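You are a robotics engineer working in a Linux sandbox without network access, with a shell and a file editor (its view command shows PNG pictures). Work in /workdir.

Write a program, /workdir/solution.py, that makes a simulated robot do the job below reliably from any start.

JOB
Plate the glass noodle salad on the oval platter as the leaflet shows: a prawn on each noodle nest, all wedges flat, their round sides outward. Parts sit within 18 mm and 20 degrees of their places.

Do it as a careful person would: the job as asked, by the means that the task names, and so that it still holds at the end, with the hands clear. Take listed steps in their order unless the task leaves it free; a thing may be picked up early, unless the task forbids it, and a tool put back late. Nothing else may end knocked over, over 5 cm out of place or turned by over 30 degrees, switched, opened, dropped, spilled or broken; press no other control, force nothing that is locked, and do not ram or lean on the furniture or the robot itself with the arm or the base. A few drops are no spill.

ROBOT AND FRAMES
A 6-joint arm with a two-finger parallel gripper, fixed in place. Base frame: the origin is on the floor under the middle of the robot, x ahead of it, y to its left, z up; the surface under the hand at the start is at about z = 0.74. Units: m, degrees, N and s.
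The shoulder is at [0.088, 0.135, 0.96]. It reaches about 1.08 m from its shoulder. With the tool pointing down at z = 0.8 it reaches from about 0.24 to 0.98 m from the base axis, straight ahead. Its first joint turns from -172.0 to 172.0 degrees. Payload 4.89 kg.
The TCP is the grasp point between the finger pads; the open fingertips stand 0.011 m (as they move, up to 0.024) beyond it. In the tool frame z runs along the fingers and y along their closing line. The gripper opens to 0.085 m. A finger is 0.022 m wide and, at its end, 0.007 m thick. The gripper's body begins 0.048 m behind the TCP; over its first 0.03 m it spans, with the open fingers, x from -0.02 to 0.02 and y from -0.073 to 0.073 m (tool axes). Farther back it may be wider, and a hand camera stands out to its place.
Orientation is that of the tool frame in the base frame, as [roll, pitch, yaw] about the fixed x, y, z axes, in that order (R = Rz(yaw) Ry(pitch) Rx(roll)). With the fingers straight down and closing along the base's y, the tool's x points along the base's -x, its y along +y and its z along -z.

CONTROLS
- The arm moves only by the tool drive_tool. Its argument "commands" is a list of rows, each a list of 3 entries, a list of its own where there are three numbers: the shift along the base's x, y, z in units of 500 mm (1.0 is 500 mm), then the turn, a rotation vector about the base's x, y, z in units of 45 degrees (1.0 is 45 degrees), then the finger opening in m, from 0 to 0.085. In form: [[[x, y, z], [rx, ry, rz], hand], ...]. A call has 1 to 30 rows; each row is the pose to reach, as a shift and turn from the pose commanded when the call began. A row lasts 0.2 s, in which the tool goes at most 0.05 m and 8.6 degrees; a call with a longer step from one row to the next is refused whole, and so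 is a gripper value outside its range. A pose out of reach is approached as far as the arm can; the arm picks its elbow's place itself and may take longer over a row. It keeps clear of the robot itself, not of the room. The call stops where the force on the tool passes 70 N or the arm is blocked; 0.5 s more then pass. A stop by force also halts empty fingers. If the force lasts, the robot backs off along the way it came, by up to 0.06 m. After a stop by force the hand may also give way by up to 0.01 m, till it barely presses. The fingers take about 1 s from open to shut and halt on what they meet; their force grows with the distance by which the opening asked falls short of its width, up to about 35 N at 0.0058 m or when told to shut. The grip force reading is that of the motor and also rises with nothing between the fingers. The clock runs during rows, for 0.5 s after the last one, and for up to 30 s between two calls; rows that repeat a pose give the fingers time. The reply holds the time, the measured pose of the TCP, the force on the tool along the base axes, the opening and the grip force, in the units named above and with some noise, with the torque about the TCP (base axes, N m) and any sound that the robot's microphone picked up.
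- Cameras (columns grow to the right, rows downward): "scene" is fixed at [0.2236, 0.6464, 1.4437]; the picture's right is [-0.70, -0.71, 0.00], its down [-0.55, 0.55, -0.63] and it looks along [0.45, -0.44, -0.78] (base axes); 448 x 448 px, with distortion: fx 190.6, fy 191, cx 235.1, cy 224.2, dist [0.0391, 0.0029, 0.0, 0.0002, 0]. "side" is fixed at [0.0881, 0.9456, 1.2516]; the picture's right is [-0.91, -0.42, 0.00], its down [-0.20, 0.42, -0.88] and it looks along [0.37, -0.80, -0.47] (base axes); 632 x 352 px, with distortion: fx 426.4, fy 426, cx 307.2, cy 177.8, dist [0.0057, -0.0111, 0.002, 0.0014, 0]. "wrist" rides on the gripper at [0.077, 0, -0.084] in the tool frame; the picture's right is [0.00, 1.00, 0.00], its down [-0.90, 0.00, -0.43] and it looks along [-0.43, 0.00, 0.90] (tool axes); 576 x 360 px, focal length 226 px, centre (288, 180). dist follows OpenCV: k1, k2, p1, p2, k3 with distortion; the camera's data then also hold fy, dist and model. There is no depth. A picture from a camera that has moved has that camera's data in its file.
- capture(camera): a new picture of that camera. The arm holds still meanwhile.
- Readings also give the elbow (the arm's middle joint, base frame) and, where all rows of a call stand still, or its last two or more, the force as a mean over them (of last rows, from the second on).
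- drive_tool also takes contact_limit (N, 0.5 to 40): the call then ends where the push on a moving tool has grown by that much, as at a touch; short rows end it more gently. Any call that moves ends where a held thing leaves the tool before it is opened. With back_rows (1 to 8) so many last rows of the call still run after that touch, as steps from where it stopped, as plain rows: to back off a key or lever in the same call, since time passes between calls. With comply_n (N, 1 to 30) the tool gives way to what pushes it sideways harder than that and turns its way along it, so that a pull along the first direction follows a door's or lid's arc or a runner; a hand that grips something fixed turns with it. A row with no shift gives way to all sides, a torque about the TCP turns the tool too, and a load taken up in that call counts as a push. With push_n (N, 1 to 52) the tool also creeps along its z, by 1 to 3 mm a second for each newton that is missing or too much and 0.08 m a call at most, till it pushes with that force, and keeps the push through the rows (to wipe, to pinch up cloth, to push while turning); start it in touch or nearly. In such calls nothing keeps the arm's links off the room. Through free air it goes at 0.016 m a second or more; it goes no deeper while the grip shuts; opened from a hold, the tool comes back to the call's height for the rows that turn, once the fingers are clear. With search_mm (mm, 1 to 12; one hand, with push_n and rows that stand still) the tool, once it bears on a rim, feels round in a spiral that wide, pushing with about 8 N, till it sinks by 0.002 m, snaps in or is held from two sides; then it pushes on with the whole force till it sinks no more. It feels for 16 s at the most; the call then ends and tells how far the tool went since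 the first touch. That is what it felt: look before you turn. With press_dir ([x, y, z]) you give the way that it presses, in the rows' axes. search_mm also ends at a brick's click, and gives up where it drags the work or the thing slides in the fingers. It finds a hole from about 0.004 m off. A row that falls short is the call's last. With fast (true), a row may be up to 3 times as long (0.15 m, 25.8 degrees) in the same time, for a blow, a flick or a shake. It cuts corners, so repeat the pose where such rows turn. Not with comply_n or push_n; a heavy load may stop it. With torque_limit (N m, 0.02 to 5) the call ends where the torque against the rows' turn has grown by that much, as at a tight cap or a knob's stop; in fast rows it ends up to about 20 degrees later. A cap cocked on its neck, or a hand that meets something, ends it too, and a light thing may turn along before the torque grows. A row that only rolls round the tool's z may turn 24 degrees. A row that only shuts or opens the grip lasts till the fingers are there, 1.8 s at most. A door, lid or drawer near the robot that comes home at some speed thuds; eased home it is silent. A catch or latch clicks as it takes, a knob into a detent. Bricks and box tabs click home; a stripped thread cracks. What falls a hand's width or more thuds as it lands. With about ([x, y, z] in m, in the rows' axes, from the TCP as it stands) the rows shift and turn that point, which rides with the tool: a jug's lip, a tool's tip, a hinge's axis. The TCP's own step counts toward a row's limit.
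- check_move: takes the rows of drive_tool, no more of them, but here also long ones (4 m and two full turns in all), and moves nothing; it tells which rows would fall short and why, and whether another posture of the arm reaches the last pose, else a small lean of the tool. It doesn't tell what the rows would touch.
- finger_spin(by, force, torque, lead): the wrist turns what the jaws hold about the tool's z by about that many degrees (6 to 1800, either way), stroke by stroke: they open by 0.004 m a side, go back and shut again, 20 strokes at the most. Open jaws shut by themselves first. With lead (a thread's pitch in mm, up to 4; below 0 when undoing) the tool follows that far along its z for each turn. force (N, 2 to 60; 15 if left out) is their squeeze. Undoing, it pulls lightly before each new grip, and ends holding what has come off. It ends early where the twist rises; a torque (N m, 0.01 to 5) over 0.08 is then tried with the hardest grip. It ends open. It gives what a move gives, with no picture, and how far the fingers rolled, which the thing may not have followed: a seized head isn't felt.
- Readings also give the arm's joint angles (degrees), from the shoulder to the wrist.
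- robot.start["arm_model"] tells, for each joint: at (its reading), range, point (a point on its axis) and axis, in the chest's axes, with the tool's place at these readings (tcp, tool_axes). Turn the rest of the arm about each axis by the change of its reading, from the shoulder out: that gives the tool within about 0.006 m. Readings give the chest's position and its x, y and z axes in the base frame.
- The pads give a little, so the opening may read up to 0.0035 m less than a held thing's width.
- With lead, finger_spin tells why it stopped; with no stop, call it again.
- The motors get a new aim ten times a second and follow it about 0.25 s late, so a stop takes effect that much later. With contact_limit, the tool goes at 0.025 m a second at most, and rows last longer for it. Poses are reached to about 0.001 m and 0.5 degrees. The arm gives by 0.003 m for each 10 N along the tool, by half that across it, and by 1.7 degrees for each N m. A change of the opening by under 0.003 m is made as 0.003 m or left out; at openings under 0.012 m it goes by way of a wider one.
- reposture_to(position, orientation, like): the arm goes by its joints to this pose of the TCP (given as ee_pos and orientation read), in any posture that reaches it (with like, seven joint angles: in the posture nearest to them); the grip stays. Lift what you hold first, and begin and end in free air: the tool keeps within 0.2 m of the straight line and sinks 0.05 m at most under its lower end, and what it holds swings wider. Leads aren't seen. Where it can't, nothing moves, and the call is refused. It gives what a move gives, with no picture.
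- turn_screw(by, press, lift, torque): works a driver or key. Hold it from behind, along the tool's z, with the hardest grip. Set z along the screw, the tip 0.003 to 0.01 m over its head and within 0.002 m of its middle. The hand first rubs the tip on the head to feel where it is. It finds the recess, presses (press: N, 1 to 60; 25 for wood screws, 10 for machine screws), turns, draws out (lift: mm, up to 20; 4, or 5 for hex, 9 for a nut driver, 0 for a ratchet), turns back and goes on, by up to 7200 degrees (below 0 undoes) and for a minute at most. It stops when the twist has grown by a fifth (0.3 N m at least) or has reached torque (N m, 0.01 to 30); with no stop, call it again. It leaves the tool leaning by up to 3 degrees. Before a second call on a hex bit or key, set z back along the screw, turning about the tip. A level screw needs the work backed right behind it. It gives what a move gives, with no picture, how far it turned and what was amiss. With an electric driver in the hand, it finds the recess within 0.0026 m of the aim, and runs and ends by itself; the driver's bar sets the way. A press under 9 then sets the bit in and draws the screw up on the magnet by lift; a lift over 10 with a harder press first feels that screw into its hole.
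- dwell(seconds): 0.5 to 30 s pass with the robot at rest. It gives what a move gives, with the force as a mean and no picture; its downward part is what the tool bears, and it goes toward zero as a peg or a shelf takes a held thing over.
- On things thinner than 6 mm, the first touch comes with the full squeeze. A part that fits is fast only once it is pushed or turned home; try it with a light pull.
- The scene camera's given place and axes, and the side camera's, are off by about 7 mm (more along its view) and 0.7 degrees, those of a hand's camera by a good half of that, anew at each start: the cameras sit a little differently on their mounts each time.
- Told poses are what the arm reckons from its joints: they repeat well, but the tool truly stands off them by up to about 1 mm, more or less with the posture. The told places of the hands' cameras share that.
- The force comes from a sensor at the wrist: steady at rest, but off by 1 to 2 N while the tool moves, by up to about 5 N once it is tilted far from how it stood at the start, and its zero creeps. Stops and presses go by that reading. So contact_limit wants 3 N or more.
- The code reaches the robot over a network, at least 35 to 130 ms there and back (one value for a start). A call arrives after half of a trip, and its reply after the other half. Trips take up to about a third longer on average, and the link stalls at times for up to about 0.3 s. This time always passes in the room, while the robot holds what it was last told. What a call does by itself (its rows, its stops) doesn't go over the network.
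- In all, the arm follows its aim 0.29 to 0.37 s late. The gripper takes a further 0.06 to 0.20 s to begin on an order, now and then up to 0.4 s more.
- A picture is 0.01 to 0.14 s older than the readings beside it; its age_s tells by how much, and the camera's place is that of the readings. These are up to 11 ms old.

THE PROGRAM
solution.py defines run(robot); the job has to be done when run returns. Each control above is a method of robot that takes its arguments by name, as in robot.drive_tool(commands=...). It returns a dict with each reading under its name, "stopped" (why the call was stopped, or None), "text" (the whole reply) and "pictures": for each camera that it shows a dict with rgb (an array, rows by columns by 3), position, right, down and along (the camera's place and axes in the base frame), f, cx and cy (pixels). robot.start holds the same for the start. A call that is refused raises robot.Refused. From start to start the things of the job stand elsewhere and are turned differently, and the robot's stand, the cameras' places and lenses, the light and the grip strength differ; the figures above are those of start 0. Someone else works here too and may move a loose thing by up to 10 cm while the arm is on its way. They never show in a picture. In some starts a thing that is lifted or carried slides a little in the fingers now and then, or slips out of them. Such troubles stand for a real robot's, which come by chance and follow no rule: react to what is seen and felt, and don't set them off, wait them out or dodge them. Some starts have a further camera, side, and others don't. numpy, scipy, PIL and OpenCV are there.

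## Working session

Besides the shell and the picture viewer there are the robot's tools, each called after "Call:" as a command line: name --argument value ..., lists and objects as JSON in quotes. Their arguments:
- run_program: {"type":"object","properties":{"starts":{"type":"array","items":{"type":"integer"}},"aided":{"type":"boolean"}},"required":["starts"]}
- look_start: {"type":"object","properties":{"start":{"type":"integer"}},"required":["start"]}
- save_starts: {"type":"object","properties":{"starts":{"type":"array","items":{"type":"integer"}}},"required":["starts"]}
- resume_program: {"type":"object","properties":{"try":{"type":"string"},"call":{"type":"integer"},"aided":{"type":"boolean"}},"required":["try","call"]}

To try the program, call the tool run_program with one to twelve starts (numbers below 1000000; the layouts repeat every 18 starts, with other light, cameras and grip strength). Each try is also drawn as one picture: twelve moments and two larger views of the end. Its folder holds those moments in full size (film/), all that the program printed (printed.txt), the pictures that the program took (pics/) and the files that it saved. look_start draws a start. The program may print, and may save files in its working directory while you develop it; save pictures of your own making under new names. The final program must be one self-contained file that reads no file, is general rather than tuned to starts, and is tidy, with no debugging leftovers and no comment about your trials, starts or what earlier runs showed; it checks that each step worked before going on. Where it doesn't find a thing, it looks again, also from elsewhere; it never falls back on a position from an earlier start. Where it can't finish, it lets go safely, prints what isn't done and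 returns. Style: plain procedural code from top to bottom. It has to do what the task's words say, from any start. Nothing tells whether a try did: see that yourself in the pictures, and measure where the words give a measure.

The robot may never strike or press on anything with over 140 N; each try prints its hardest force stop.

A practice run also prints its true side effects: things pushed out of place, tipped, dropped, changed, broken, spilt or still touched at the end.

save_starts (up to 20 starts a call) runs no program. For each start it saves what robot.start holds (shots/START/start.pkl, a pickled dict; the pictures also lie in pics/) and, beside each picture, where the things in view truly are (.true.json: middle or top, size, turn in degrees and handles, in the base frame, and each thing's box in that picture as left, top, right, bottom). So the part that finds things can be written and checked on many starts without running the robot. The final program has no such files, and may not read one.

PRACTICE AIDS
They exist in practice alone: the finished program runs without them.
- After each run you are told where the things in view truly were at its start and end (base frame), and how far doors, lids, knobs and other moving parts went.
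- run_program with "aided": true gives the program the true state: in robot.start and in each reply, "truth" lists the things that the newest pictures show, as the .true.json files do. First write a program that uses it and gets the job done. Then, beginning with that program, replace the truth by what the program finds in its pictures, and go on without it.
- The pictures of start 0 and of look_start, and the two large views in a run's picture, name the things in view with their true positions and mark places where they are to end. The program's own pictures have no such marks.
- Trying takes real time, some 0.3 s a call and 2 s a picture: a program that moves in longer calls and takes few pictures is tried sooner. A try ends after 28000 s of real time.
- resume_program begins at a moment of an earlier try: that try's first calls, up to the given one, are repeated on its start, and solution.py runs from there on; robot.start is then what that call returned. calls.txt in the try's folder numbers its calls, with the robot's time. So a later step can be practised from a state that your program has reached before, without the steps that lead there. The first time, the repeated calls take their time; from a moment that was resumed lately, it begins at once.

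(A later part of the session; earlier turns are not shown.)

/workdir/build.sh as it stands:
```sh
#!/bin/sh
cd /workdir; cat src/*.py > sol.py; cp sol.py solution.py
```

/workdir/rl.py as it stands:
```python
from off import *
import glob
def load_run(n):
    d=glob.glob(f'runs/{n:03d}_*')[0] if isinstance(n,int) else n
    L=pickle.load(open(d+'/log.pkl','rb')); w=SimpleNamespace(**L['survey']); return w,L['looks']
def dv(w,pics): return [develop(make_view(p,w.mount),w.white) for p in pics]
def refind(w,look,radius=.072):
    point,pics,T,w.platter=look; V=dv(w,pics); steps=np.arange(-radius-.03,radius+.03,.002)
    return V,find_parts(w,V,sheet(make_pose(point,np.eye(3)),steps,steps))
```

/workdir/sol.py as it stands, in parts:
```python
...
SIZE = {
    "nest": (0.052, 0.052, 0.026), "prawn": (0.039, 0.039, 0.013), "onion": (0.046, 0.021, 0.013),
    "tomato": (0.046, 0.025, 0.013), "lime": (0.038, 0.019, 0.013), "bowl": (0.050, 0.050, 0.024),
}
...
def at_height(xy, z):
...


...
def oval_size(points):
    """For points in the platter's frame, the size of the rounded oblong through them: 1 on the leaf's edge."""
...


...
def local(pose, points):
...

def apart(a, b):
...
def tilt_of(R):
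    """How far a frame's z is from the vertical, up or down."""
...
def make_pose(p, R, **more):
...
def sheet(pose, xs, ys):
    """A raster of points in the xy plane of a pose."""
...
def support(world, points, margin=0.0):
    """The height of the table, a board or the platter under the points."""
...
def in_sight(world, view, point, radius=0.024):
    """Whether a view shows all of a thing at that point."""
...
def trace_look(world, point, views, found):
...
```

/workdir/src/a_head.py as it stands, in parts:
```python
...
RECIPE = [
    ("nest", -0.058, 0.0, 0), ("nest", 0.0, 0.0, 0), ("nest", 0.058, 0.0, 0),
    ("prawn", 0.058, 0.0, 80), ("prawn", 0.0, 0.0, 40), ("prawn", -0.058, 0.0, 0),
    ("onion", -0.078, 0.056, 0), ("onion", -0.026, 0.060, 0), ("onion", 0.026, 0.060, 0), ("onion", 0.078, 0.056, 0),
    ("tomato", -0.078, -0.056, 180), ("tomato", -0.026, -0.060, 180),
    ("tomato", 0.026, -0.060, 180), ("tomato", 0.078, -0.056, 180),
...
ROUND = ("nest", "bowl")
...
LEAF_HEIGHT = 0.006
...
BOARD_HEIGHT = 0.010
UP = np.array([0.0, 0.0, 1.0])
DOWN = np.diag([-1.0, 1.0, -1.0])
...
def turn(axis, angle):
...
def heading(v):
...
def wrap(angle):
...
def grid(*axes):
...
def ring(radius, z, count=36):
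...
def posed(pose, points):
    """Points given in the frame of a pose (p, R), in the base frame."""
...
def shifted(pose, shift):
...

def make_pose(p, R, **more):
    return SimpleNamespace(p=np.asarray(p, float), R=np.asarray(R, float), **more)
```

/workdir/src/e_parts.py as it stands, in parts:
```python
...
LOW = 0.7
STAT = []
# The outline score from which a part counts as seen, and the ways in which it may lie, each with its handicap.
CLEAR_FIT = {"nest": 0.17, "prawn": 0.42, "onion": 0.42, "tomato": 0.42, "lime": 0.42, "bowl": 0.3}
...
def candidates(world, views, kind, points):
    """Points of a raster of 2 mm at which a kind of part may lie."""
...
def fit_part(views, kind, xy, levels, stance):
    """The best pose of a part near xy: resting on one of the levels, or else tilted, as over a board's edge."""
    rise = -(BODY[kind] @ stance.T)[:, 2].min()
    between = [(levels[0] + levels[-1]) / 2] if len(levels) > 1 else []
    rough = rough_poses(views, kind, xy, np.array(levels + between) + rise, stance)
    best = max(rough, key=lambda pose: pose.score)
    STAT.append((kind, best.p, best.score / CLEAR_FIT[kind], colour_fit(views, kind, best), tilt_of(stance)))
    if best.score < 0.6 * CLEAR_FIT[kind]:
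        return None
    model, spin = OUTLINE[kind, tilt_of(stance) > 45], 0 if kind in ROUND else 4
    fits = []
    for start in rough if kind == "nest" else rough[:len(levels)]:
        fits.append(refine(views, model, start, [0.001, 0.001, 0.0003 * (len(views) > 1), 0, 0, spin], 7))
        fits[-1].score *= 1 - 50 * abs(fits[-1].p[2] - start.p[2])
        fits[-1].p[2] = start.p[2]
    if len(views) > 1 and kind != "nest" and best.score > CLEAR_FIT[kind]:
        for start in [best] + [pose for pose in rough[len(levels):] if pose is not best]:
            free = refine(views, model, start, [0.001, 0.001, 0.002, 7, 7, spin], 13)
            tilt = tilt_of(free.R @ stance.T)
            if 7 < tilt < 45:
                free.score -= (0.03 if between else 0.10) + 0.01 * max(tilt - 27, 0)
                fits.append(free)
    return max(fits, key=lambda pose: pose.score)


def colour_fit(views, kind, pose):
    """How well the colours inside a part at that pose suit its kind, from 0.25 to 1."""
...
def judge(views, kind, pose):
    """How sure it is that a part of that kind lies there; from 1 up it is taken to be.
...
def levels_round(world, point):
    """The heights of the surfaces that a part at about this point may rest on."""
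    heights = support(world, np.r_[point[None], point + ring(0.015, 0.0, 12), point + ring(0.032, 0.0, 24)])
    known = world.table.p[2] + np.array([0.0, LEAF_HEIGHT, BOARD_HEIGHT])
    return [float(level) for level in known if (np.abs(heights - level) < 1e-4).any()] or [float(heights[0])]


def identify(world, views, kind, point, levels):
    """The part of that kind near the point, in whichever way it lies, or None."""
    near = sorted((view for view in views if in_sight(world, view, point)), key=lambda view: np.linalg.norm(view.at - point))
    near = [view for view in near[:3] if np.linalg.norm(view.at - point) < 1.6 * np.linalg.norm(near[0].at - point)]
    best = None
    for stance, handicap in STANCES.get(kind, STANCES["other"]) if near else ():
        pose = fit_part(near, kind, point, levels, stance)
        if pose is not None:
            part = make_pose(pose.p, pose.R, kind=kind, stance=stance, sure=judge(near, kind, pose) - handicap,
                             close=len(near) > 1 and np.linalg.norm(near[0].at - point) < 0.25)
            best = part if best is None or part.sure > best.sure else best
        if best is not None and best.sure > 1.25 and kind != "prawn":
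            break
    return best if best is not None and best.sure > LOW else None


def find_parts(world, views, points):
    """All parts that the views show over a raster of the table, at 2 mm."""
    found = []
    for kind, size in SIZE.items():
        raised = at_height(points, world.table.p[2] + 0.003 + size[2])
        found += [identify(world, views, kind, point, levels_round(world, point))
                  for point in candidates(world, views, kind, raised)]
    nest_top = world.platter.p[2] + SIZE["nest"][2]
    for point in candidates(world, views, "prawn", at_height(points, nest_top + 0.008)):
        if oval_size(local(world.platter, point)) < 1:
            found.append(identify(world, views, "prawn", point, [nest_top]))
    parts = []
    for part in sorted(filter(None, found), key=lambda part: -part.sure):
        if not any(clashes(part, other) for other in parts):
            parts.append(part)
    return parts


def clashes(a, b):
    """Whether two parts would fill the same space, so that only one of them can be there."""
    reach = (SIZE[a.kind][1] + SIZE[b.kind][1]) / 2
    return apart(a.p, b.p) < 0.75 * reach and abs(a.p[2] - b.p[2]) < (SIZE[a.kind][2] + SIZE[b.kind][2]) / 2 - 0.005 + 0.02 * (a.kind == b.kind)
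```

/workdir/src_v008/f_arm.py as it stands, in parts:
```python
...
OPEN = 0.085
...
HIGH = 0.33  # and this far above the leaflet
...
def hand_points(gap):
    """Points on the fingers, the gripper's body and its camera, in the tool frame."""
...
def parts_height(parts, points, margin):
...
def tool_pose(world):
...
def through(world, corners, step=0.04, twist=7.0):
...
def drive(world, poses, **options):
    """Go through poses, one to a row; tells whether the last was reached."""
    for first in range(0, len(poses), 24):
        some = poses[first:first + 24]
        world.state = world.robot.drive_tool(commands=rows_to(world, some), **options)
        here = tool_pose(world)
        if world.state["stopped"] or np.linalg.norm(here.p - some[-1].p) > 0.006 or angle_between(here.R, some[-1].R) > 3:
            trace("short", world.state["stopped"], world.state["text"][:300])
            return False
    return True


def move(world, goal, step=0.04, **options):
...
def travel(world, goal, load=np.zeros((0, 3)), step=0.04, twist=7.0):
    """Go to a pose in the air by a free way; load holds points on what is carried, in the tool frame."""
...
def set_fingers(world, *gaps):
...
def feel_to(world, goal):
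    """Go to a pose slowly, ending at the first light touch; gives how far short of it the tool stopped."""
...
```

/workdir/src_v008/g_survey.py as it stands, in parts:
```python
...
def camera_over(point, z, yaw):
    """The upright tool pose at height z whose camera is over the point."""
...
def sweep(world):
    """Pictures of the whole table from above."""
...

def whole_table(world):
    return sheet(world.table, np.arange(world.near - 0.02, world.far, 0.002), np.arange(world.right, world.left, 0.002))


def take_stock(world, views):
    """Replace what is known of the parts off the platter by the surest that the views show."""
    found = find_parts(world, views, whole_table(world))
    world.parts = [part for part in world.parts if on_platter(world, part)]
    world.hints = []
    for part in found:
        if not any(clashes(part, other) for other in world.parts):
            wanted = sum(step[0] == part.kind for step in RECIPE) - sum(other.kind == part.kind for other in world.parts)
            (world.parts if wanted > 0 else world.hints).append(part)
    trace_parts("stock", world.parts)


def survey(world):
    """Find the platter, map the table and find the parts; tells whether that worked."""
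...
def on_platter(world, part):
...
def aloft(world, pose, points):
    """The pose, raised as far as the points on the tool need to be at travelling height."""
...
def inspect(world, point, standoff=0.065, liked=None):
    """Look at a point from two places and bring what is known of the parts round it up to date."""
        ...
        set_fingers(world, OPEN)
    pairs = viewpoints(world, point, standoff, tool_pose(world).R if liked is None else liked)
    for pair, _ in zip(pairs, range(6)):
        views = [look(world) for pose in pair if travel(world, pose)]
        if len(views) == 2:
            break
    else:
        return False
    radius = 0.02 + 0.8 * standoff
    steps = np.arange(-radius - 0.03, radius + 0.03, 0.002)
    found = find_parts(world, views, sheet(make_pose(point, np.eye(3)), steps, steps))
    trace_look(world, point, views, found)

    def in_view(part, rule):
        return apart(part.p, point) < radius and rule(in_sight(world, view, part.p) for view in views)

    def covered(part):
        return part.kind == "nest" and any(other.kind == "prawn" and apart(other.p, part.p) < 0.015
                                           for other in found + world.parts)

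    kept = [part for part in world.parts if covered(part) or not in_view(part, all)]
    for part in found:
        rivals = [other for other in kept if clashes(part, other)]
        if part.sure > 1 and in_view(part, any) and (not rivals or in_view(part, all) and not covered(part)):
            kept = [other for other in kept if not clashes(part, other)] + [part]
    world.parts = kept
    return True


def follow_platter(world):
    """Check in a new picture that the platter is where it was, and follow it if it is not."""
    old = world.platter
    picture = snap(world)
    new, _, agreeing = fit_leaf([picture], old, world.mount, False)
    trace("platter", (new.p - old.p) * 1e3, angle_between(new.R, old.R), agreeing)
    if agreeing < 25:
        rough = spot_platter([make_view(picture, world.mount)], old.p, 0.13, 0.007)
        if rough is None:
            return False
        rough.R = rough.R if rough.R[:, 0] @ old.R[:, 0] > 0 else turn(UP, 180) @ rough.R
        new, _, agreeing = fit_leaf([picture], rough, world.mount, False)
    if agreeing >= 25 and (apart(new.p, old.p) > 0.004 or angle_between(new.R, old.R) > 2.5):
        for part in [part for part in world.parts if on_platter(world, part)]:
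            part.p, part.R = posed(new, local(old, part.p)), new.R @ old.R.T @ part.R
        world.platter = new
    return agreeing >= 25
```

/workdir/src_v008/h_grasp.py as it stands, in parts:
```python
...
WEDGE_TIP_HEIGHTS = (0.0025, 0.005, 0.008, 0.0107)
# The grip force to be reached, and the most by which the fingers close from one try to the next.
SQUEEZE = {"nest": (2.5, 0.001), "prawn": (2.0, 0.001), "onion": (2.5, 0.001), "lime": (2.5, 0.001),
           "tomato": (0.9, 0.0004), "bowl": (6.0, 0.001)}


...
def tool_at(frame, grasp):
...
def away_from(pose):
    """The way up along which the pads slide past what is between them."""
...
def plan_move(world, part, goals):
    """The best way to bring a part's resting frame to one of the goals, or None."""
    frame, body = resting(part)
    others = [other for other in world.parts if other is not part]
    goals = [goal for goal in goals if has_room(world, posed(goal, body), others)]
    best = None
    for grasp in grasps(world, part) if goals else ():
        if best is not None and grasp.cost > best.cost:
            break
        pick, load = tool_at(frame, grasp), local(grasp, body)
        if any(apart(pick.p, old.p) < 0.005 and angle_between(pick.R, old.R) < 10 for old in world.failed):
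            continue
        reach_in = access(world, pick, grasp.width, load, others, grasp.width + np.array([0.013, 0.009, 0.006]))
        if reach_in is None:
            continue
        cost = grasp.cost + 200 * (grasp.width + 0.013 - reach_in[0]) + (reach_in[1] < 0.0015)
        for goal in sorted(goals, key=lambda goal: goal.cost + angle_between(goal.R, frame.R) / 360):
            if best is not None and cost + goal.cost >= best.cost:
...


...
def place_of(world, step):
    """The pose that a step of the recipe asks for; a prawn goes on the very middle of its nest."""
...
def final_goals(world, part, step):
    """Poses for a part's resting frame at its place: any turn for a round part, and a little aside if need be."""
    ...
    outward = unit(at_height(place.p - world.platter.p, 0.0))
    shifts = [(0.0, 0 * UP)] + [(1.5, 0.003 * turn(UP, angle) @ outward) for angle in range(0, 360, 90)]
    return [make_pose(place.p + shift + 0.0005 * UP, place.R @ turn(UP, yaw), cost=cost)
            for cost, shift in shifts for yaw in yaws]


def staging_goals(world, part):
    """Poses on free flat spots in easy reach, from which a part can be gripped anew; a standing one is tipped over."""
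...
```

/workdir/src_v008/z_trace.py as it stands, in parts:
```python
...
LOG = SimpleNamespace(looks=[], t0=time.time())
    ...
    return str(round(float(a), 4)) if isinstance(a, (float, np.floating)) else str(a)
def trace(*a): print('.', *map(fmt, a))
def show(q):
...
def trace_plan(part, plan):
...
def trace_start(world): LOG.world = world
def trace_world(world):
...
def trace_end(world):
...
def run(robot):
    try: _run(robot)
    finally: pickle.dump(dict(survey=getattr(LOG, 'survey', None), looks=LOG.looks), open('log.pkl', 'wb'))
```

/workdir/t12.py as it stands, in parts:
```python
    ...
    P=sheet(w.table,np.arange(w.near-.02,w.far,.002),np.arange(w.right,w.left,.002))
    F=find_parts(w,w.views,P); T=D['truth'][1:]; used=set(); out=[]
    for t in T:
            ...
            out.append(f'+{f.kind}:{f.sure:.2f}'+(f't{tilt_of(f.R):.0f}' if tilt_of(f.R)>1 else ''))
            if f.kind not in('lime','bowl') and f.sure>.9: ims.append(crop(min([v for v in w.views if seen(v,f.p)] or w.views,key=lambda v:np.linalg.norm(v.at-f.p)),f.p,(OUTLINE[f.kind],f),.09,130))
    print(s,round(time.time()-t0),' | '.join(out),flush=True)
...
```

```bash
cd /workdir && export OMP_NUM_THREADS=1 OPENBLAS_NUM_THREADS=1; python3 - <<'E'
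p='src/e_parts.py'; s=open(p).read()
s=s.replace("    STAT.append((kind, best.p, best.score / CLEAR_FIT[kind], colour_fit(views, kind, best), tilt_of(stance)))\n    if best.score < 0.6 * CLEAR_FIT[kind]:\n","    if best.score * colour_fit(views, kind, best) < 0.85 * CLEAR_FIT[kind]:\n")
s=s.replace("STAT = []\n","")
s=s.replace('''sure=judge(near, kind, pose) - handicap,
                             close=len(near) > 1 and np.linalg.norm(near[0].at - point) < 0.25)''','''sure=judge(near, kind, pose) - handicap)''')
a=s.index('def find_parts'); b=s.index('def clashes')
s=s[:a]+'''def find_parts(world, views, middle, radius, expected=()):
    """All parts that the views show within a radius of a point; expected ones are looked for where they last were."""
    steps = np.arange(-radius - 0.03, radius + 0.03, 0.002)
    points = sheet(make_pose(middle, np.eye(3)), steps, steps)
    nest_top = world.platter.p[2] + SIZE["nest"][2]
    found = []
    for kind, on_nest in [(kind, False) for kind in SIZE] + [("prawn", True)]:
        level = nest_top if on_nest else world.table.p[2] + 0.005
        spots = list(candidates(world, views, kind, at_height(points, level + SIZE[kind][2] - 0.003)))
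        spots += [part.p for part in expected if part.kind == kind and (part.p[2] > nest_top) == on_nest
                  and all(apart(part.p, spot) > 0.008 for spot in spots)]
        for spot in spots:
            if apart(spot, middle) < radius + 0.01 and (not on_nest or oval_size(local(world.platter, spot)) < 1):
                found.append(identify(world, views, kind, spot, [nest_top] if on_nest else levels_round(world, spot)))
    parts = []
    for part in sorted(filter(None, found), key=lambda part: -part.sure):
        if not any(clashes(part, other) for other in parts):
            parts.append(part)
    return parts


'''+s[b:]
open(p,'w').write(s)

p='src/g_survey.py'; s=open(p).read()
a=s.index('def whole_table'); b=s.index('def take_stock')
s=s[:a]+s[b:]
s=s.replace("found = find_parts(world, views, whole_table(world))","found = find_parts(world, views, world.table.p, 0.7)")
a=s.index('    radius = 0.02 + 0.8 * standoff'); b=s.index('def follow_platter')
s=s[:a]+'''    radius = 0.02 + 0.8 * standoff

    def in_view(part, rule):
        return apart(part.p, point) < radius and rule(in_sight(world, view, part.p) for view in views)

    found = find_parts(world, views, point, radius, [part for part in world.parts if in_view(part, all)])
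    trace_look(world, point, views, found)

    def covered(part):
        return part.kind == "nest" and any(other.kind == "prawn" and apart(other.p, part.p) < 0.015
                                           for other in found + world.parts)

    def glimpsed(part):
        return part.sure > 1 and any(other.kind == part.kind and apart(other.p, part.p) < 0.004 for other in found)

    kept = [part for part in world.parts if covered(part) or glimpsed(part) or not in_view(part, all)]
    for part in found:
        rivals = [other for other in kept if clashes(part, other)]
        if part.sure > 1 and in_view(part, any) and (not rivals or in_view(part, all) and not covered(part)):
            kept = [other for other in kept if not clashes(part, other)] + [part]
    world.parts = kept
    return True


'''+s[b:]
open(p,'w').write(s)
E
./build.sh
sed -i 's/return V,find_parts(w,V,sheet.*/return V,find_parts(w,V,point,radius)/' rl.py
sed -i 's/F=find_parts(w,w.views,P)/F=find_parts(w,w.views,w.table.p,.7)/; s/(OUTLINE\[f.kind\],f)/(OUTLINE[f.kind,tilt_of(f.R)>45],f)/' t12.py
python3 t17.py 8 | cut -c1-150 | tail -30; (python3 t12.py 0 1 2 3 4 5 6 7 8 > o1.txt &  python3 t12.py 9 10 11 12 13 14 15 16 17 > o2.txt; wait); cat o1.txt o2.txt
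```

```text
time/look 1.1571907836037714
prawnup 8 37 0.002 [-0.3  0.4  0.5  0.8  8.3  1.4]
tomato 8 37 0.067 [0.1 1.3 5.  0.5 7.5 1.7]
nest 8 med [-1.   0.3 -0.4  0.   0.   1.8] sd [0.6 0.3 0.  0.  0.  0.1] sure pct [1.55 1.59 1.79]
prawn 4 med [-0.5  0.9 -0.4  1.3  0.   1.6] sd [0.3 0.2 0.  1.  0.  0.1] sure pct [1.46 1.49 1.6 ]
prawnup 32 med [-0.   0.7 -0.4  0.3  0.   1.3] sd [0.4 0.4 0.2 2.1 1.4 0.1] sure pct [1.12 1.17 1.3 ]
onion 45 med [-0.8  1.1  0.1  0.3  0.   1.6] sd [0.3 0.5 0.  0.4 0.  0.1] sure pct [1.18 1.33 1.56]
tomato 27 med [-0.5  0.7  0.1  0.8  0.   1.6] sd [0.4 0.4 0.9 0.6 1.4 0.1] sure pct [1.29 1.54 1.63]
nestcov 1 med [10.2  3.1 -0.4  0.   0.   0.8] sd [0. 0. 0. 0. 0. 0.] sure pct [0.79 0.79 0.79]
lime 6 med [0.1 0.8 0.1 0.2 0.  1.5] sd [0.4 0.2 0.  0.3 0.  0.1] sure pct [1.4  1.44 1.53]
0 16 +lime:1.48t29
1 15 +lime:1.59
2 23 nest e[-1.  0.  0.] dy0 t0/0 s0.93 | +bowl:1.65 | +lime:1.52
3 24 +bowl:1.49 | +lime:1.46
4 17 MISS prawn [0.499 0.076 0.747] | prawn e[-1.  2. 10.] dy3 t0/0 s1.46 | +bowl:2.05 | +lime:1.50
5 18 +bowl:1.58 | +lime:1.54
6 19 +bowl:1.84 | +lime:1.47
7 19 +lime:1.47
8 19 +lime:1.34
nest [0.93 1.13 1.38 1.65]
prawn [1.05 1.07 1.16 1.45]
tomato [1.06 1.08 1.34 1.49]
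onion [1.33 1.42 1.56 1.62]
lime [1.44 1.48 1.59 1.61]
9 17 +bowl:1.95 | +lime:1.51
10 15 +bowl:1.68 | +lime:1.52
11 16 +bowl:1.55 | +lime:1.40
12 19 nest e[-0.  3.  0.] dy0 t0/0 s0.83 | +bowl:1.65 | +lime:1.61
13 16 +bowl:1.96 | +lime:1.44
14 20 prawn e[-0.  1. -0.] dy5 t0/0 s0.94 | +bowl:1.54 | +lime:1.48
15 21 +bowl:1.53 | +lime:1.38
16 16 prawn e[ 1. -0. -4.] dy0 t18/0 s1.37 | +lime:1.48
17 17 +bowl:1.83t19 | +lime:1.23t79
nest [0.83 1.01 1.28 1.58]
prawn [0.94 0.98 1.24 1.36]
tomato [0.96 1.1  1.38 1.49]
onion [1.36 1.37 1.47 1.55]
lime [1.52 1.53 1.56 1.59]
```

```bash
cd /workdir && export OMP_NUM_THREADS=1 OPENBLAS_NUM_THREADS=1; python3 - <<'E'
p='src/e_parts.py'; s=open(p).read()
s=s.replace('''    heights = support(world, np.r_[point[None], point + ring(0.015, 0.0, 12), point + ring(0.032, 0.0, 24)])
    known = world.table.p[2] + np.array([0.0, LEAF_HEIGHT, BOARD_HEIGHT])
    return [float(level) for level in known if (np.abs(heights - level) < 1e-4).any()] or [float(heights[0])]
''','''    heights = support(world, np.r_[point[None], point + ring(0.015, 0.0, 12), point + ring(0.032, 0.0, 24)])
    known = world.table.p[2] + np.array([0.0, LEAF_HEIGHT, BOARD_HEIGHT])
    return [float(level) for level in known if (np.abs(heights - level) < 1e-7).any()] or [float(heights[0])]
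''')
s+='''def rides_on(part, nest):
    return nest.kind == "nest" and apart(part.p, nest.p) < 0.02 and part.p[2] > nest.p[2] + 0.012


'''
open(p,'w').write(s)

p='src/g_survey.py'; s=open(p).read()
s=s.replace('''        return part.kind == "nest" and any(other.kind == "prawn" and apart(other.p, part.p) < 0.015
                                           for other in found + world.parts)
''','''        return any(rides_on(other, part) for other in found + world.parts)
''')
open(p,'w').write(s)

p='src/h_grasp.py'; s=open(p).read()
s=s.replace('''# The grip force to be reached, and the most by which the fingers close from one try to the next.
SQUEEZE = {"nest": (2.5, 0.001), "prawn": (2.0, 0.001), "onion": (2.5, 0.001), "lime": (2.5, 0.001),
           "tomato": (0.9, 0.0004), "bowl": (6.0, 0.001)}
''','''# The grip force to be reached, and how far under the part's width the fingers are sent: at first, at most, by steps.
SQUEEZE = {
    "nest": (2.2, 0.0018, 0.006, 0.0006), "prawn": (1.9, 0.003, 0.007, 0.0008), "onion": (2.0, 0.0017, 0.005, 0.0006),
    "lime": (2.0, 0.0017, 0.005, 0.0008), "tomato": (0.7, 0.0006, 0.0019, 0.0003), "bowl": (6.0, 0.0015, 0.005, 0.0007),
}
''')
s=s.replace('''    others = [other for other in world.parts if other is not part]
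    goals = [goal''','''    others = [other for other in world.parts if other is not part and not rides_on(other, part)]
    goals = [goal''')
s=s.replace('''    shifts = [(0.0, 0 * UP)] + [(1.5, 0.003 * turn(UP, angle) @ outward) for angle in range(0, 360, 90)]
''','''    shifts = [(0.0, 0 * UP)] + [(500 * way, way * turn(UP, angle) @ outward)
                                for way in (0.003, 0.006) for angle in range(0, 360, 90)]
''')
open(p,'w').write(s)
E
cat > src/i_main.py <<'E'
# ---------------------------------------------------------------- moving a part

def grip_forces(world):
    """Up to three readings of the grip force; single ones may be far off."""
    yield world.state["grip_force"]
    for _ in range(2):
        world.state = world.robot.dwell(seconds=0.5)
        yield world.state["grip_force"]


def holding(world):
    return any(force > 0.35 for force in grip_forces(world))


def grip(world, kind, width):
    """Close on a part by small steps until it is held just firmly enough; tells whether it is held."""
    wanted, first, most, step = SQUEEZE[kind]
    for gap in width - np.arange(first, most, step):
        if world.gap < gap + 0.0032:
            set_fingers(world, gap + 0.0036)
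        set_fingers(world, gap)
        forces = list(grip_forces(world))
        trace("grip", round(world.gap, 4), world.state["finger_gap"], forces)
        if np.median(forces) >= wanted:
            return True
    return holding(world)


def while_held(world, motion):
    """Make a motion with a part in the fingers, and take it up again after a stop as long as the part is held."""
    for _ in range(4):
        arrived = motion()
        if not holding(world):
            return False
        if arrived:
            return True
    return False


def withdraw(world, gap):
    """Open the fingers and draw them up to travelling height."""
    if world.gap < gap:
        set_fingers(world, gap)
    here = tool_pose(world)
    clear = shifted(here, 0.025 * away_from(here))
    drive(world, through(world, [here, clear, aloft(world, clear, hand_points(gap))], 0.012))


def pick_up(world, part, plan):
    """Grip a part and lift it to travelling height; tells whether it came along."""
    set_fingers(world, plan.entry_gap)
    entry = shifted(plan.pick, 0.025 * away_from(plan.pick))
    if not travel(world, aloft(world, entry, hand_points(plan.entry_gap))):
        return False
    feel_to(world, entry)
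    short = feel_to(world, shifted(plan.pick, -0.0015 * plan.snug * UP))
    if world.state["stopped"] and short < 0.004:
        move(world, shifted(tool_pose(world), 0.0008 * UP))
    trace("down", short, world.state["stopped"], (tool_pose(world).p - plan.pick.p) * 1e3, world.state["force"])
    if short >= 0.004 or not grip(world, part.kind, plan.grasp.width):
        withdraw(world, plan.entry_gap)
        return False
    world.parts = [other for other in world.parts if other is not part and not rides_on(other, part)]
    world.held = plan
    plan.rise = tool_pose(world).p[2] - plan.pick.p[2]
    lifted = aloft(world, tool_pose(world), np.r_[hand_points(world.gap), plan.load])
    return while_held(world, lambda: move(world, lifted, 0.012))


def carry(world, part, plan):
    """Take the held part over its goal; tells whether it got there."""
    over = aloft(world, tool_at(plan.goal, plan.grasp), np.r_[hand_points(world.gap), plan.load])
    pace = (0.015, 4.0) if part.kind == "bowl" else (0.03, 7.0)
    return while_held(world, lambda: travel(world, over, plan.load, *pace))


def put_down(world, pose):
    """Lower the held part until the tool is at the pose or meets something, and let go."""
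    for _ in range(3):
        short = feel_to(world, pose)
        trace("placed", short, world.state["stopped"], world.state["force"], world.state["grip_force"])
        if short < 0.002 or "force" in (world.state["stopped"] or "") or not holding(world):
            break
    withdraw(world, world.held.exit_gap)
    world.held = None


def give_up_hold(world):
    """Set down right here whatever may still be between the fingers."""
    if world.held is not None and holding(world):
        here = tool_pose(world)
        points = posed(here, np.r_[hand_points(world.gap), world.held.load])
        floor = np.maximum(support(world, points), parts_height(world.parts, points, 0.0))
        put_down(world, shifted(here, -(points[:, 2] - floor).min() * UP))
    world.held = None


def choose_plan(world, part, step):
    """A move straight to the place of the step if there is one, else to a free spot on the table."""
    direct = plan_move(world, part, final_goals(world, part, step)) if step else None
    return direct or plan_move(world, part, staging_goals(world, part))


def transfer(world, part, step):
    """Look at a part from near by, move it toward the place of the step or aside, and look at where it has ended."""
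    plan = choose_plan(world, part, step)
    inspect(world, part.p, liked=plan and plan.pick.R)
    seen = [other for other in world.parts if other.kind == part.kind and apart(other.p, part.p) < 0.015]
    if not seen:
        print(f"The {part.kind} is not where it seemed to be.")
        inspect(world, part.p, 0.2)
        return
    part = seen[0]
    if step and fits(world, part, step):
        return
    plan = choose_plan(world, part, step)
    trace_plan(part, plan)
    if plan is None:
        world.stuck.append(part)
        return
    if not pick_up(world, part, plan):
        print(f"The {part.kind} did not come up.")
        world.failed.append(plan.pick)
        give_up_hold(world)
        inspect(world, part.p)
        return
    arrived = carry(world, part, plan)
    if arrived and on_platter(world, plan.goal):
        before = world.platter
        follow_platter(world)
        if world.platter is not before:
            plan.goal = carried_along(plan.goal, before, world.platter)
            arrived = carry(world, part, plan)
    if arrived:
        put_down(world, shifted(tool_at(plan.goal, plan.grasp), plan.rise * UP))
        inspect(world, plan.goal.p)
    else:
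        print(f"The {part.kind} did not get to its place.")
        give_up_hold(world)
        inspect(world, at_height(tool_pose(world).p, part.p[2]), 0.15)


# ---------------------------------------------------------------- the job

LENIENT = 1.6
MOST_TRIES = 9


def fits(world, part, step, slack=1.0):
    """Whether a part lies as a step of the recipe asks."""
    place = place_of(world, step)
    turned = 0 if part.kind in ROUND else abs(wrap(heading(part.R[:, 0]) - heading(place.R[:, 0])))
    return (part.kind == step[0] and apart(part.p, place.p) < 0.008 * slack and abs(part.p[2] - place.p[2]) < 0.007
            and turned < 10 * slack and tilt_of(part.R) < 11 * slack)


def is_done(world, step):
    """Whether a step is done; less is asked of it once it has been tried a few times."""
    return any(fits(world, part, step, 1.0 if world.tries[step] < 3 else LENIENT) for part in world.parts)


def is_plated(world, part, steps):
    return any(fits(world, part, step, LENIENT) for step in steps)


def spare_parts(world, step):
    """The parts that are free for a step, the nearest first and those that could not be gripped last."""
    other_steps = [other for other in RECIPE if other != step]
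    spare = [part for part in world.parts if part.kind == step[0] and not is_plated(world, part, other_steps)]
    place = place_of(world, step)
    return sorted(spare, key=lambda part: apart(part.p, place.p) + sum(apart(part.p, old.p) < 0.01 for old in world.stuck))


def search(world, step):
    """Look for a missing part: at its place, over the whole table, at doubtful sightings, and from lower down."""
    print(f"Looking for another {step[0]}.")
    inspect(world, place_of(world, step).p, 0.09, turn(UP, 90) @ tool_pose(world).R)
    if spare_parts(world, step):
        return
    take_stock(world, sweep(world))
    hints = [(part.p, 0.065) for part in world.hints if part.kind == step[0]][:4]
    spots = posed(world.table, grid(np.arange(world.near + 0.08, 0.45, 0.14), np.arange(-0.5, 0.6, 0.2), [0.015]))
    for point, standoff in hints + [(spot, 0.15) for spot in spots if np.hypot(*spot[:2]) < 1.05]:
        if spare_parts(world, step):
            return
        inspect(world, point, standoff, turn(UP, heading(point)) @ DOWN)


def in_the_way(world, part, step):
    """What has to go first: a stray part at the step's place, or the nearest neighbour of a part out of reach."""
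    if plan_move(world, part, final_goals(world, part, step)):
        return None
    loose = [other for other in world.parts if other is not part and not any(rides_on(top, other) for top in world.parts)]
    near = [other for other in loose if apart(other.p, place_of(world, step).p) < 0.06 and not is_plated(world, other, RECIPE)]
    if not near and any(apart(part.p, old.p) < 0.01 for old in world.stuck):
        near = sorted((other for other in loose if apart(other.p, part.p) < 0.07), key=lambda other: apart(other.p, part.p))
    return next((other for other in near if choose_plan(world, other, None)), None)


def attempt(world, step):
    """One try at a step of the recipe."""
    world.tries[step] += 1
    trace("step", step, world.tries[step], world.state["time"])
    if not spare_parts(world, step):
        search(world, step)
    spare = spare_parts(world, step)
    if not spare:
        world.tries[step] += MOST_TRIES // 2
    elif not is_done(world, step):
        obstacle = in_the_way(world, spare[0], step)
        transfer(world, *((spare[0], step) if obstacle is None else (obstacle, None)))


def plate(world):
    """Work through the recipe and look the platter over, again while something is amiss."""
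    for _ in range(4):
        for step in RECIPE:
            while not is_done(world, step) and world.tries[step] < MOST_TRIES:
                attempt(world, step)
        for x, y in grid([-0.09, 0.0, 0.09], [-0.035, 0.035]):
            inspect(world, posed(world.platter, [x, y, 0.015]), 0.08, turn(UP, heading(world.platter.p)) @ DOWN)
        if all(is_done(world, step) or world.tries[step] >= MOST_TRIES for step in RECIPE):
            return


def run(robot):
    world = SimpleNamespace(
        robot=robot, state=robot.start, gap=OPEN, held=None,
        shoulder=np.array(robot.start["chest position"]) + [0.06, 0, 0], leaflet=None, cloth=None, boards=[],
        parts=[], hints=[], failed=[], stuck=[], tries=dict.fromkeys(RECIPE, 0))
    trace_start(world)
    if not survey(world):
        print("Not done: the platter was not found.")
        return
    trace_world(world)
    plate(world)
    travel(world, camera_over(world.platter.p * [0.8, 0.8, 1], world.table.p[2] + HIGH, heading(world.platter.p)))
    trace_end(world)
    for step in RECIPE:
        if not is_done(world, step):
            print(f"Not done: the {step[0]} at ({step[1]}, {step[2]}) on the platter.")


E
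python3 - <<'E'
p='/workdir/src/a_head.py'; s=open(p).read()
s=s.replace('''def make_pose(''','''def carried_along(pose, old, new):
    """Where a pose ends up if it rides on a frame that goes from old to new."""
    return make_pose(posed(new, local(old, pose.p)), new.R @ old.R.T @ pose.R)


def make_pose(''')
open(p,'w').write(s)
p='/workdir/src/g_survey.py'; s=open(p).read()
s=s.replace("            part.p, part.R = posed(new, local(old, part.p)), new.R @ old.R.T @ part.R\n","            vars(part).update(vars(carried_along(part, old, new)))\n")
open(p,'w').write(s)
p='/workdir/src/z_trace.py'; s=open(p).read()
s=s.replace("def trace(*a): print('.', *map(fmt, a))","LOG.lines=[]\n_print=print\ndef print(*a):\n    LOG.lines.append(' '.join(map(str,a)))\n    if not str(a[0]).startswith('.') or 'time' in str(a[0]): _print(*a)\ndef trace(*a): print('.', *map(fmt, a))")
s=s.replace("    finally: pickle.dump(","    finally: open('trace.txt','w').write('\\n'.join(LOG.lines)+'\\n'); pickle.dump(")
open(p,'w').write(s)
p='/workdir/src/f_arm.py'; s=open(p).read()
s=s.replace('''trace("short", world.state["stopped"], world.state["text"][:300])''','''trace("short", world.state["stopped"], world.state["ee_pos"], world.state["force"], world.state["finger_gap"], world.state["grip_force"], world.state["time"], (some[-1].p - here.p), world.state["joint angles"], [l for l in world.state["text"].split("\\n") if "sound" in l or "hear" in l])''')
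open(p,'w').write(s)
E
./build.sh; python3 - <<'E'
from rl import *
w,L=load_run(8); print([k for k in w.state]); print(w.state['text'])
E
```

```text
['stopped', 'text', 'time', 'ee_pos', 'orientation', 'force', 'moment', 'finger_gap', 'grip_force', 'joint angles', 'elbow', "joints allow a turn about the tool's z of", 'chest position', 'chest axes', 'truth', 'pictures']
time: 66.6
ee_pos: [0.6983, -0.3218, 1.0693]
orientation: [-179.8, 0.1, -179.7]
force: [-0.5, -0.3, -0.7]
moment: [0.01, -0.07, 0.0]
finger_gap: 0.0853
grip_force: 0.0
joint angles: [-37.5, 29.6, 0.0, 63.2, 92.9, 90.1, -37.9]
elbow: [0.2311, -0.1221, 1.33]
joints allow a turn about the tool's z of: [210.0, -130.0]
chest position: [-0.0, -0.0001, 0.9602]
chest axes: [[1.0, -0.0001, 0.0], [0.0001, 1.0, 0.0002], [0.0, -0.0002, 1.0]]
```

Call:
run_program --starts '[6,17,0,8]' --aided true

```text
start 6: the program ran to its end; ended at 923 s after 586 calls; force stops 0; side effects: lime wedge broken; picture: runs/009_start6/film.png
truly, at the start (base frame, m): oval platter middle [0.498, 0.105, 0.751], turned -174.0 degrees; glass noodle nest middle [0.508, -0.376, 0.753], turned 18.0 degrees; prawn middle [0.35, -0.081, 0.753], turned 155.0 degrees; glass noodle nest middle [0.49, -0.13, 0.763], turned -107.0 degrees; prawn middle [0.455, -0.225, 0.757], turned -89.0 degrees; glass noodle nest middle [0.672, -0.219, 0.753], turned 93.0 degrees; prawn middle [0.381, -0.195, 0.757], turned -32.0 degrees; tomato wedge middle [0.417, 0.286, 0.746], turned -86.0 degrees; onion wedge middle [0.395, 0.503, 0.756], turned -76.0 degrees; tomato wedge middle [0.452, 0.38, 0.756], turned -107.0 degrees; onion wedge middle [0.452, 0.47, 0.756], turned -90.0 degrees; tomato wedge middle [0.528,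 0.38, 0.756], turned -73.0 degrees; onion wedge middle [0.505, 0.438, 0.756], turned 175.0 degrees; tomato wedge middle [0.634, 0.528, 0.754], turned -116.0 degrees; onion wedge middle [0.661, 0.453, 0.753], turned 161.0 degrees; lime wedge middle [0.515, -0.285, 0.756], turned -107.0 degrees
truly, at the end (base frame, m): oval platter middle [0.498, 0.105, 0.751], turned -174.0 degrees; glass noodle nest middle [0.441, 0.099, 0.759], turned 24.0 degrees; prawn middle [0.439, 0.097, 0.779], turned -94.0 degrees; glass noodle nest middle [0.556, 0.11, 0.759], turned -101.0 degrees; prawn middle [0.556, 0.106, 0.779], turned -175.0 degrees; glass noodle nest middle [0.501, 0.104, 0.759], turned 100.0 degrees; prawn middle [0.501, 0.102, 0.779], turned -135.0 degrees; tomato wedge middle [0.569, 0.168, 0.752], turned 6.0 degrees; onion wedge middle [0.426, 0.041, 0.752], turned -174.0 degrees; tomato wedge middle [0.465, 0.161, 0.752], turned 6.0 degrees; onion wedge middle [0.479, 0.042, 0.752], turned -174.0 degrees; tomato wedge middle [0.517, 0.167, 0.752], turned 6.0 degrees; onion wedge middle [0.582, 0.057, 0.752], turned -174.0 degrees; tomato wedge middle [0.413, 0.152, 0.752], turned 6.0 degrees; onion wedge middle [0.531, 0.048, 0.752], turned -174.0 degrees; lime wedge middle [0.382, 0.07, 0.752], turned 96.0 degrees
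Looking for another lime.
Looking for another lime.
. time 923.1 real 782

start 17: the program ran to its end; ended at 1387 s after 865 calls; force stops 0; side effects: none; picture: runs/009_start17/film.png
truly, at the start (base frame, m): oval platter middle [0.366, 0.478, 0.751], turned -145.0 degrees; glass noodle nest middle [0.403, 0.192, 0.763], turned 155.0 degrees; prawn middle [0.467, 0.082, 0.747], turned 142.0 degrees; glass noodle nest middle [0.51, 0.267, 0.763], turned -56.0 degrees; prawn middle [0.581, 0.216, 0.757], turned -46.0 degrees; glass noodle nest middle [0.778, 0.259, 0.76], turned -147.0 degrees; prawn middle [0.747, 0.146, 0.747], turned -108.0 degrees; tomato wedge middle [0.249, 0.612, 0.751], turned 152.0 degrees; onion wedge middle [0.012, 0.606, 0.756], turned -15.0 degrees; tomato wedge middle [0.157, 0.624, 0.756], turned -62.0 degrees; onion wedge middle [0.093, 0.687, 0.756], turned -45.0 degrees; tomato wedge middle [0.211, 0.677, 0.756], turned -28.0 degrees; onion wedge middle [0.14, 0.702, 0.756], turned 137.0 degrees; tomato wedge middle [0.272, 0.878, 0.746], turned -76.0 degrees; onion wedge middle [0.179, 0.856, 0.754], turned -106.0 degrees; lime wedge middle [0.659, 0.197, 0.756], turned -95.0 degrees
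truly, at the end (base frame, m): oval platter middle [0.366, 0.478, 0.751], turned -145.0 degrees; glass noodle nest middle [0.368, 0.479, 0.759], turned 159.0 degrees; prawn middle [0.368, 0.478, 0.779], turned 75.0 degrees; glass noodle nest middle [0.32, 0.444, 0.759], turned -52.0 degrees; prawn middle [0.416, 0.512, 0.779], turned 115.0 degrees; glass noodle nest middle [0.415, 0.512, 0.759], turned -140.0 degrees; prawn middle [0.322, 0.447, 0.779], turned 35.0 degrees; tomato wedge middle [0.336, 0.388, 0.752], turned -145.0 degrees; onion wedge middle [0.353, 0.542, 0.752], turned 35.0 degrees; tomato wedge middle [0.38, 0.414, 0.752], turned -145.0 degrees; onion wedge middle [0.312, 0.513, 0.752], turned 35.0 degrees; tomato wedge middle [0.424, 0.445, 0.752], turned -144.0 degrees; onion wedge middle [0.272, 0.479, 0.752], turned 35.0 degrees; tomato wedge middle [0.463, 0.478, 0.752], turned -145.0 degrees; onion wedge middle [0.395, 0.572, 0.752], turned 35.0 degrees; lime wedge middle [0.452, 0.564, 0.752], turned -55.0 degrees
Looking for another lime.
The bowl did not come up.
Looking for another tomato.
. time 1387.3 real 1310
Not done: the onion at (-0.026, 0.06) on the platter.
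Not done: the lime at (0.118, -0.022) on the platter.

start 0: the program ran to its end; ended at 1529 s after 1032 calls; force stops 0; side effects: prawn broken; prawn broken; lime wedge broken; lime wedge broken; picture: runs/009_start0/film.png
truly, at the start (base frame, m): oval platter middle [0.522, 0.136, 0.751], turned -90.0 degrees; glass noodle nest middle [0.342, 0.039, 0.753], turned 121.0 degrees; prawn middle [0.631, -0.082, 0.757], turned 17.0 degrees; glass noodle nest middle [0.459, -0.113, 0.763], turned 34.0 degrees; prawn middle [0.534, -0.198, 0.757], turned -6.0 degrees; glass noodle nest middle [0.687, -0.319, 0.753], turned -42.0 degrees; prawn middle [0.323, -0.123, 0.752], turned 87.0 degrees; tomato wedge middle [0.338, 0.253, 0.746], turned -136.0 degrees; onion wedge middle [0.381, 0.513, 0.756], turned -24.0 degrees; tomato wedge middle [0.472, 0.383, 0.756], turned 117.0 degrees; onion wedge middle [0.452, 0.47, 0.756], turned -90.0 degrees; tomato wedge middle [0.528, 0.38, 0.756], turned -73.0 degrees; onion wedge middle [0.531, 0.445, 0.756], turned -34.0 degrees; tomato wedge middle [0.341, 0.16, 0.746], turned 120.0 degrees; onion wedge middle [0.317, 0.492, 0.746], turned 104.0 degrees; lime wedge middle [0.528, -0.282, 0.756], turned -103.0 degrees
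truly, at the end (base frame, m): oval platter middle [0.522, 0.136, 0.751], turned -90.0 degrees; glass noodle nest middle [0.524, 0.193, 0.759], turned 121.0 degrees; prawn middle [0.523, 0.076, 0.779], turned -11.0 degrees; glass noodle nest middle [0.524, 0.135, 0.759], turned 77.0 degrees; prawn middle [0.525, 0.136, 0.779], turned -53.0 degrees; glass noodle nest middle [0.523, 0.077, 0.759], turned -7.0 degrees; prawn middle [0.323, -0.125, 0.752], turned 92.0 degrees; tomato wedge middle [0.468, 0.215, 0.752], turned 89.0 degrees; onion wedge middle [0.584, 0.111, 0.752], turned -90.0 degrees; tomato wedge middle [0.464, 0.111, 0.752], turned 89.0 degrees; onion wedge middle [0.584, 0.162, 0.752], turned -90.0 degrees; tomato wedge middle [0.467, 0.057, 0.752], turned 90.0 degrees; onion wedge middle [0.58, 0.215, 0.752], turned -90.0 degrees; tomato wedge middle [0.464, 0.162, 0.752], turned 90.0 degrees; onion wedge middle [0.579, 0.056, 0.752], turned -91.0 degrees; lime wedge middle [0.544, 0.016, 0.752], turned 179.0 degrees
The nest did not come up.
The prawn did not come up.
The prawn did not come up.
The prawn did not come up.
The lime did not come up.
. time 1529.0 real 1434
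Not done: the prawn at (-0.058, 0.0) on the platter.

start 8: the program ran to its end; ended at 1021 s after 640 calls; force stops 0; side effects: prawn broken; picture: runs/009_start8/film.png
truly, at the start (base frame, m): oval platter middle [0.545, 0.116, 0.751], turned -91.0 degrees; glass noodle nest middle [0.32, 0.156, 0.753], turned 58.0 degrees; prawn middle [0.465, -0.339, 0.747], turned 77.0 degrees; glass noodle nest middle [0.49, -0.13, 0.763], turned -107.0 degrees; prawn middle [0.485, -0.21, 0.757], turned -90.0 degrees; glass noodle nest middle [0.361, -0.134, 0.763], turned 100.0 degrees; prawn middle [0.674, -0.219, 0.747], turned 6.0 degrees; tomato wedge middle [0.655, 0.497, 0.754], turned 7.0 degrees; onion wedge middle [0.389, 0.504, 0.756], turned -143.0 degrees; tomato wedge middle [0.452, 0.38, 0.756], turned -107.0 degrees; onion wedge middle [0.452, 0.47, 0.756], turned -90.0 degrees; tomato wedge middle [0.528, 0.38, 0.756], turned -73.0 degrees; onion wedge middle [0.501, 0.47, 0.756], turned -137.0 degrees; tomato wedge middle [0.496, 0.593, 0.746], turned 168.0 degrees; onion wedge middle [0.723, 0.481, 0.746], turned -120.0 degrees; lime wedge middle [0.484, -0.29, 0.756], turned -7.0 degrees
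truly, at the end (base frame, m): oval platter middle [0.545, 0.116, 0.751], turned -91.0 degrees; glass noodle nest middle [0.547, 0.173, 0.759], turned 57.0 degrees; prawn middle [0.548, 0.172, 0.779], turned -91.0 degrees; glass noodle nest middle [0.546, 0.116, 0.759], turned -62.0 degrees; prawn middle [0.543, 0.057, 0.779], turned -9.0 degrees; glass noodle nest middle [0.543, 0.058, 0.759], turned 98.0 degrees; prawn middle [0.547, 0.116, 0.779], turned -51.0 degrees; tomato wedge middle [0.488, 0.039, 0.752], turned 89.0 degrees; onion wedge middle [0.6, 0.037, 0.752], turned -91.0 degrees; tomato wedge middle [0.485, 0.142, 0.752], turned 89.0 degrees; onion wedge middle [0.605, 0.089, 0.752], turned -91.0 degrees; tomato wedge middle [0.489, 0.194, 0.752], turned 89.0 degrees; onion wedge middle [0.602, 0.193, 0.752], turned -91.0 degrees; tomato wedge middle [0.485, 0.09, 0.752], turned 89.0 degrees; onion wedge middle [0.605, 0.14, 0.752], turned -91.0 degrees; lime wedge middle [0.565, -0.003, 0.752], turned 179.0 degrees
The nest is not where it seemed to be.
Looking for another prawn.
The tomato is not where it seemed to be.
The tomato did not come up.
Looking for another tomato.
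Looking for another lime.
Looking for another bowl.
. time 1021.0 real 915
```

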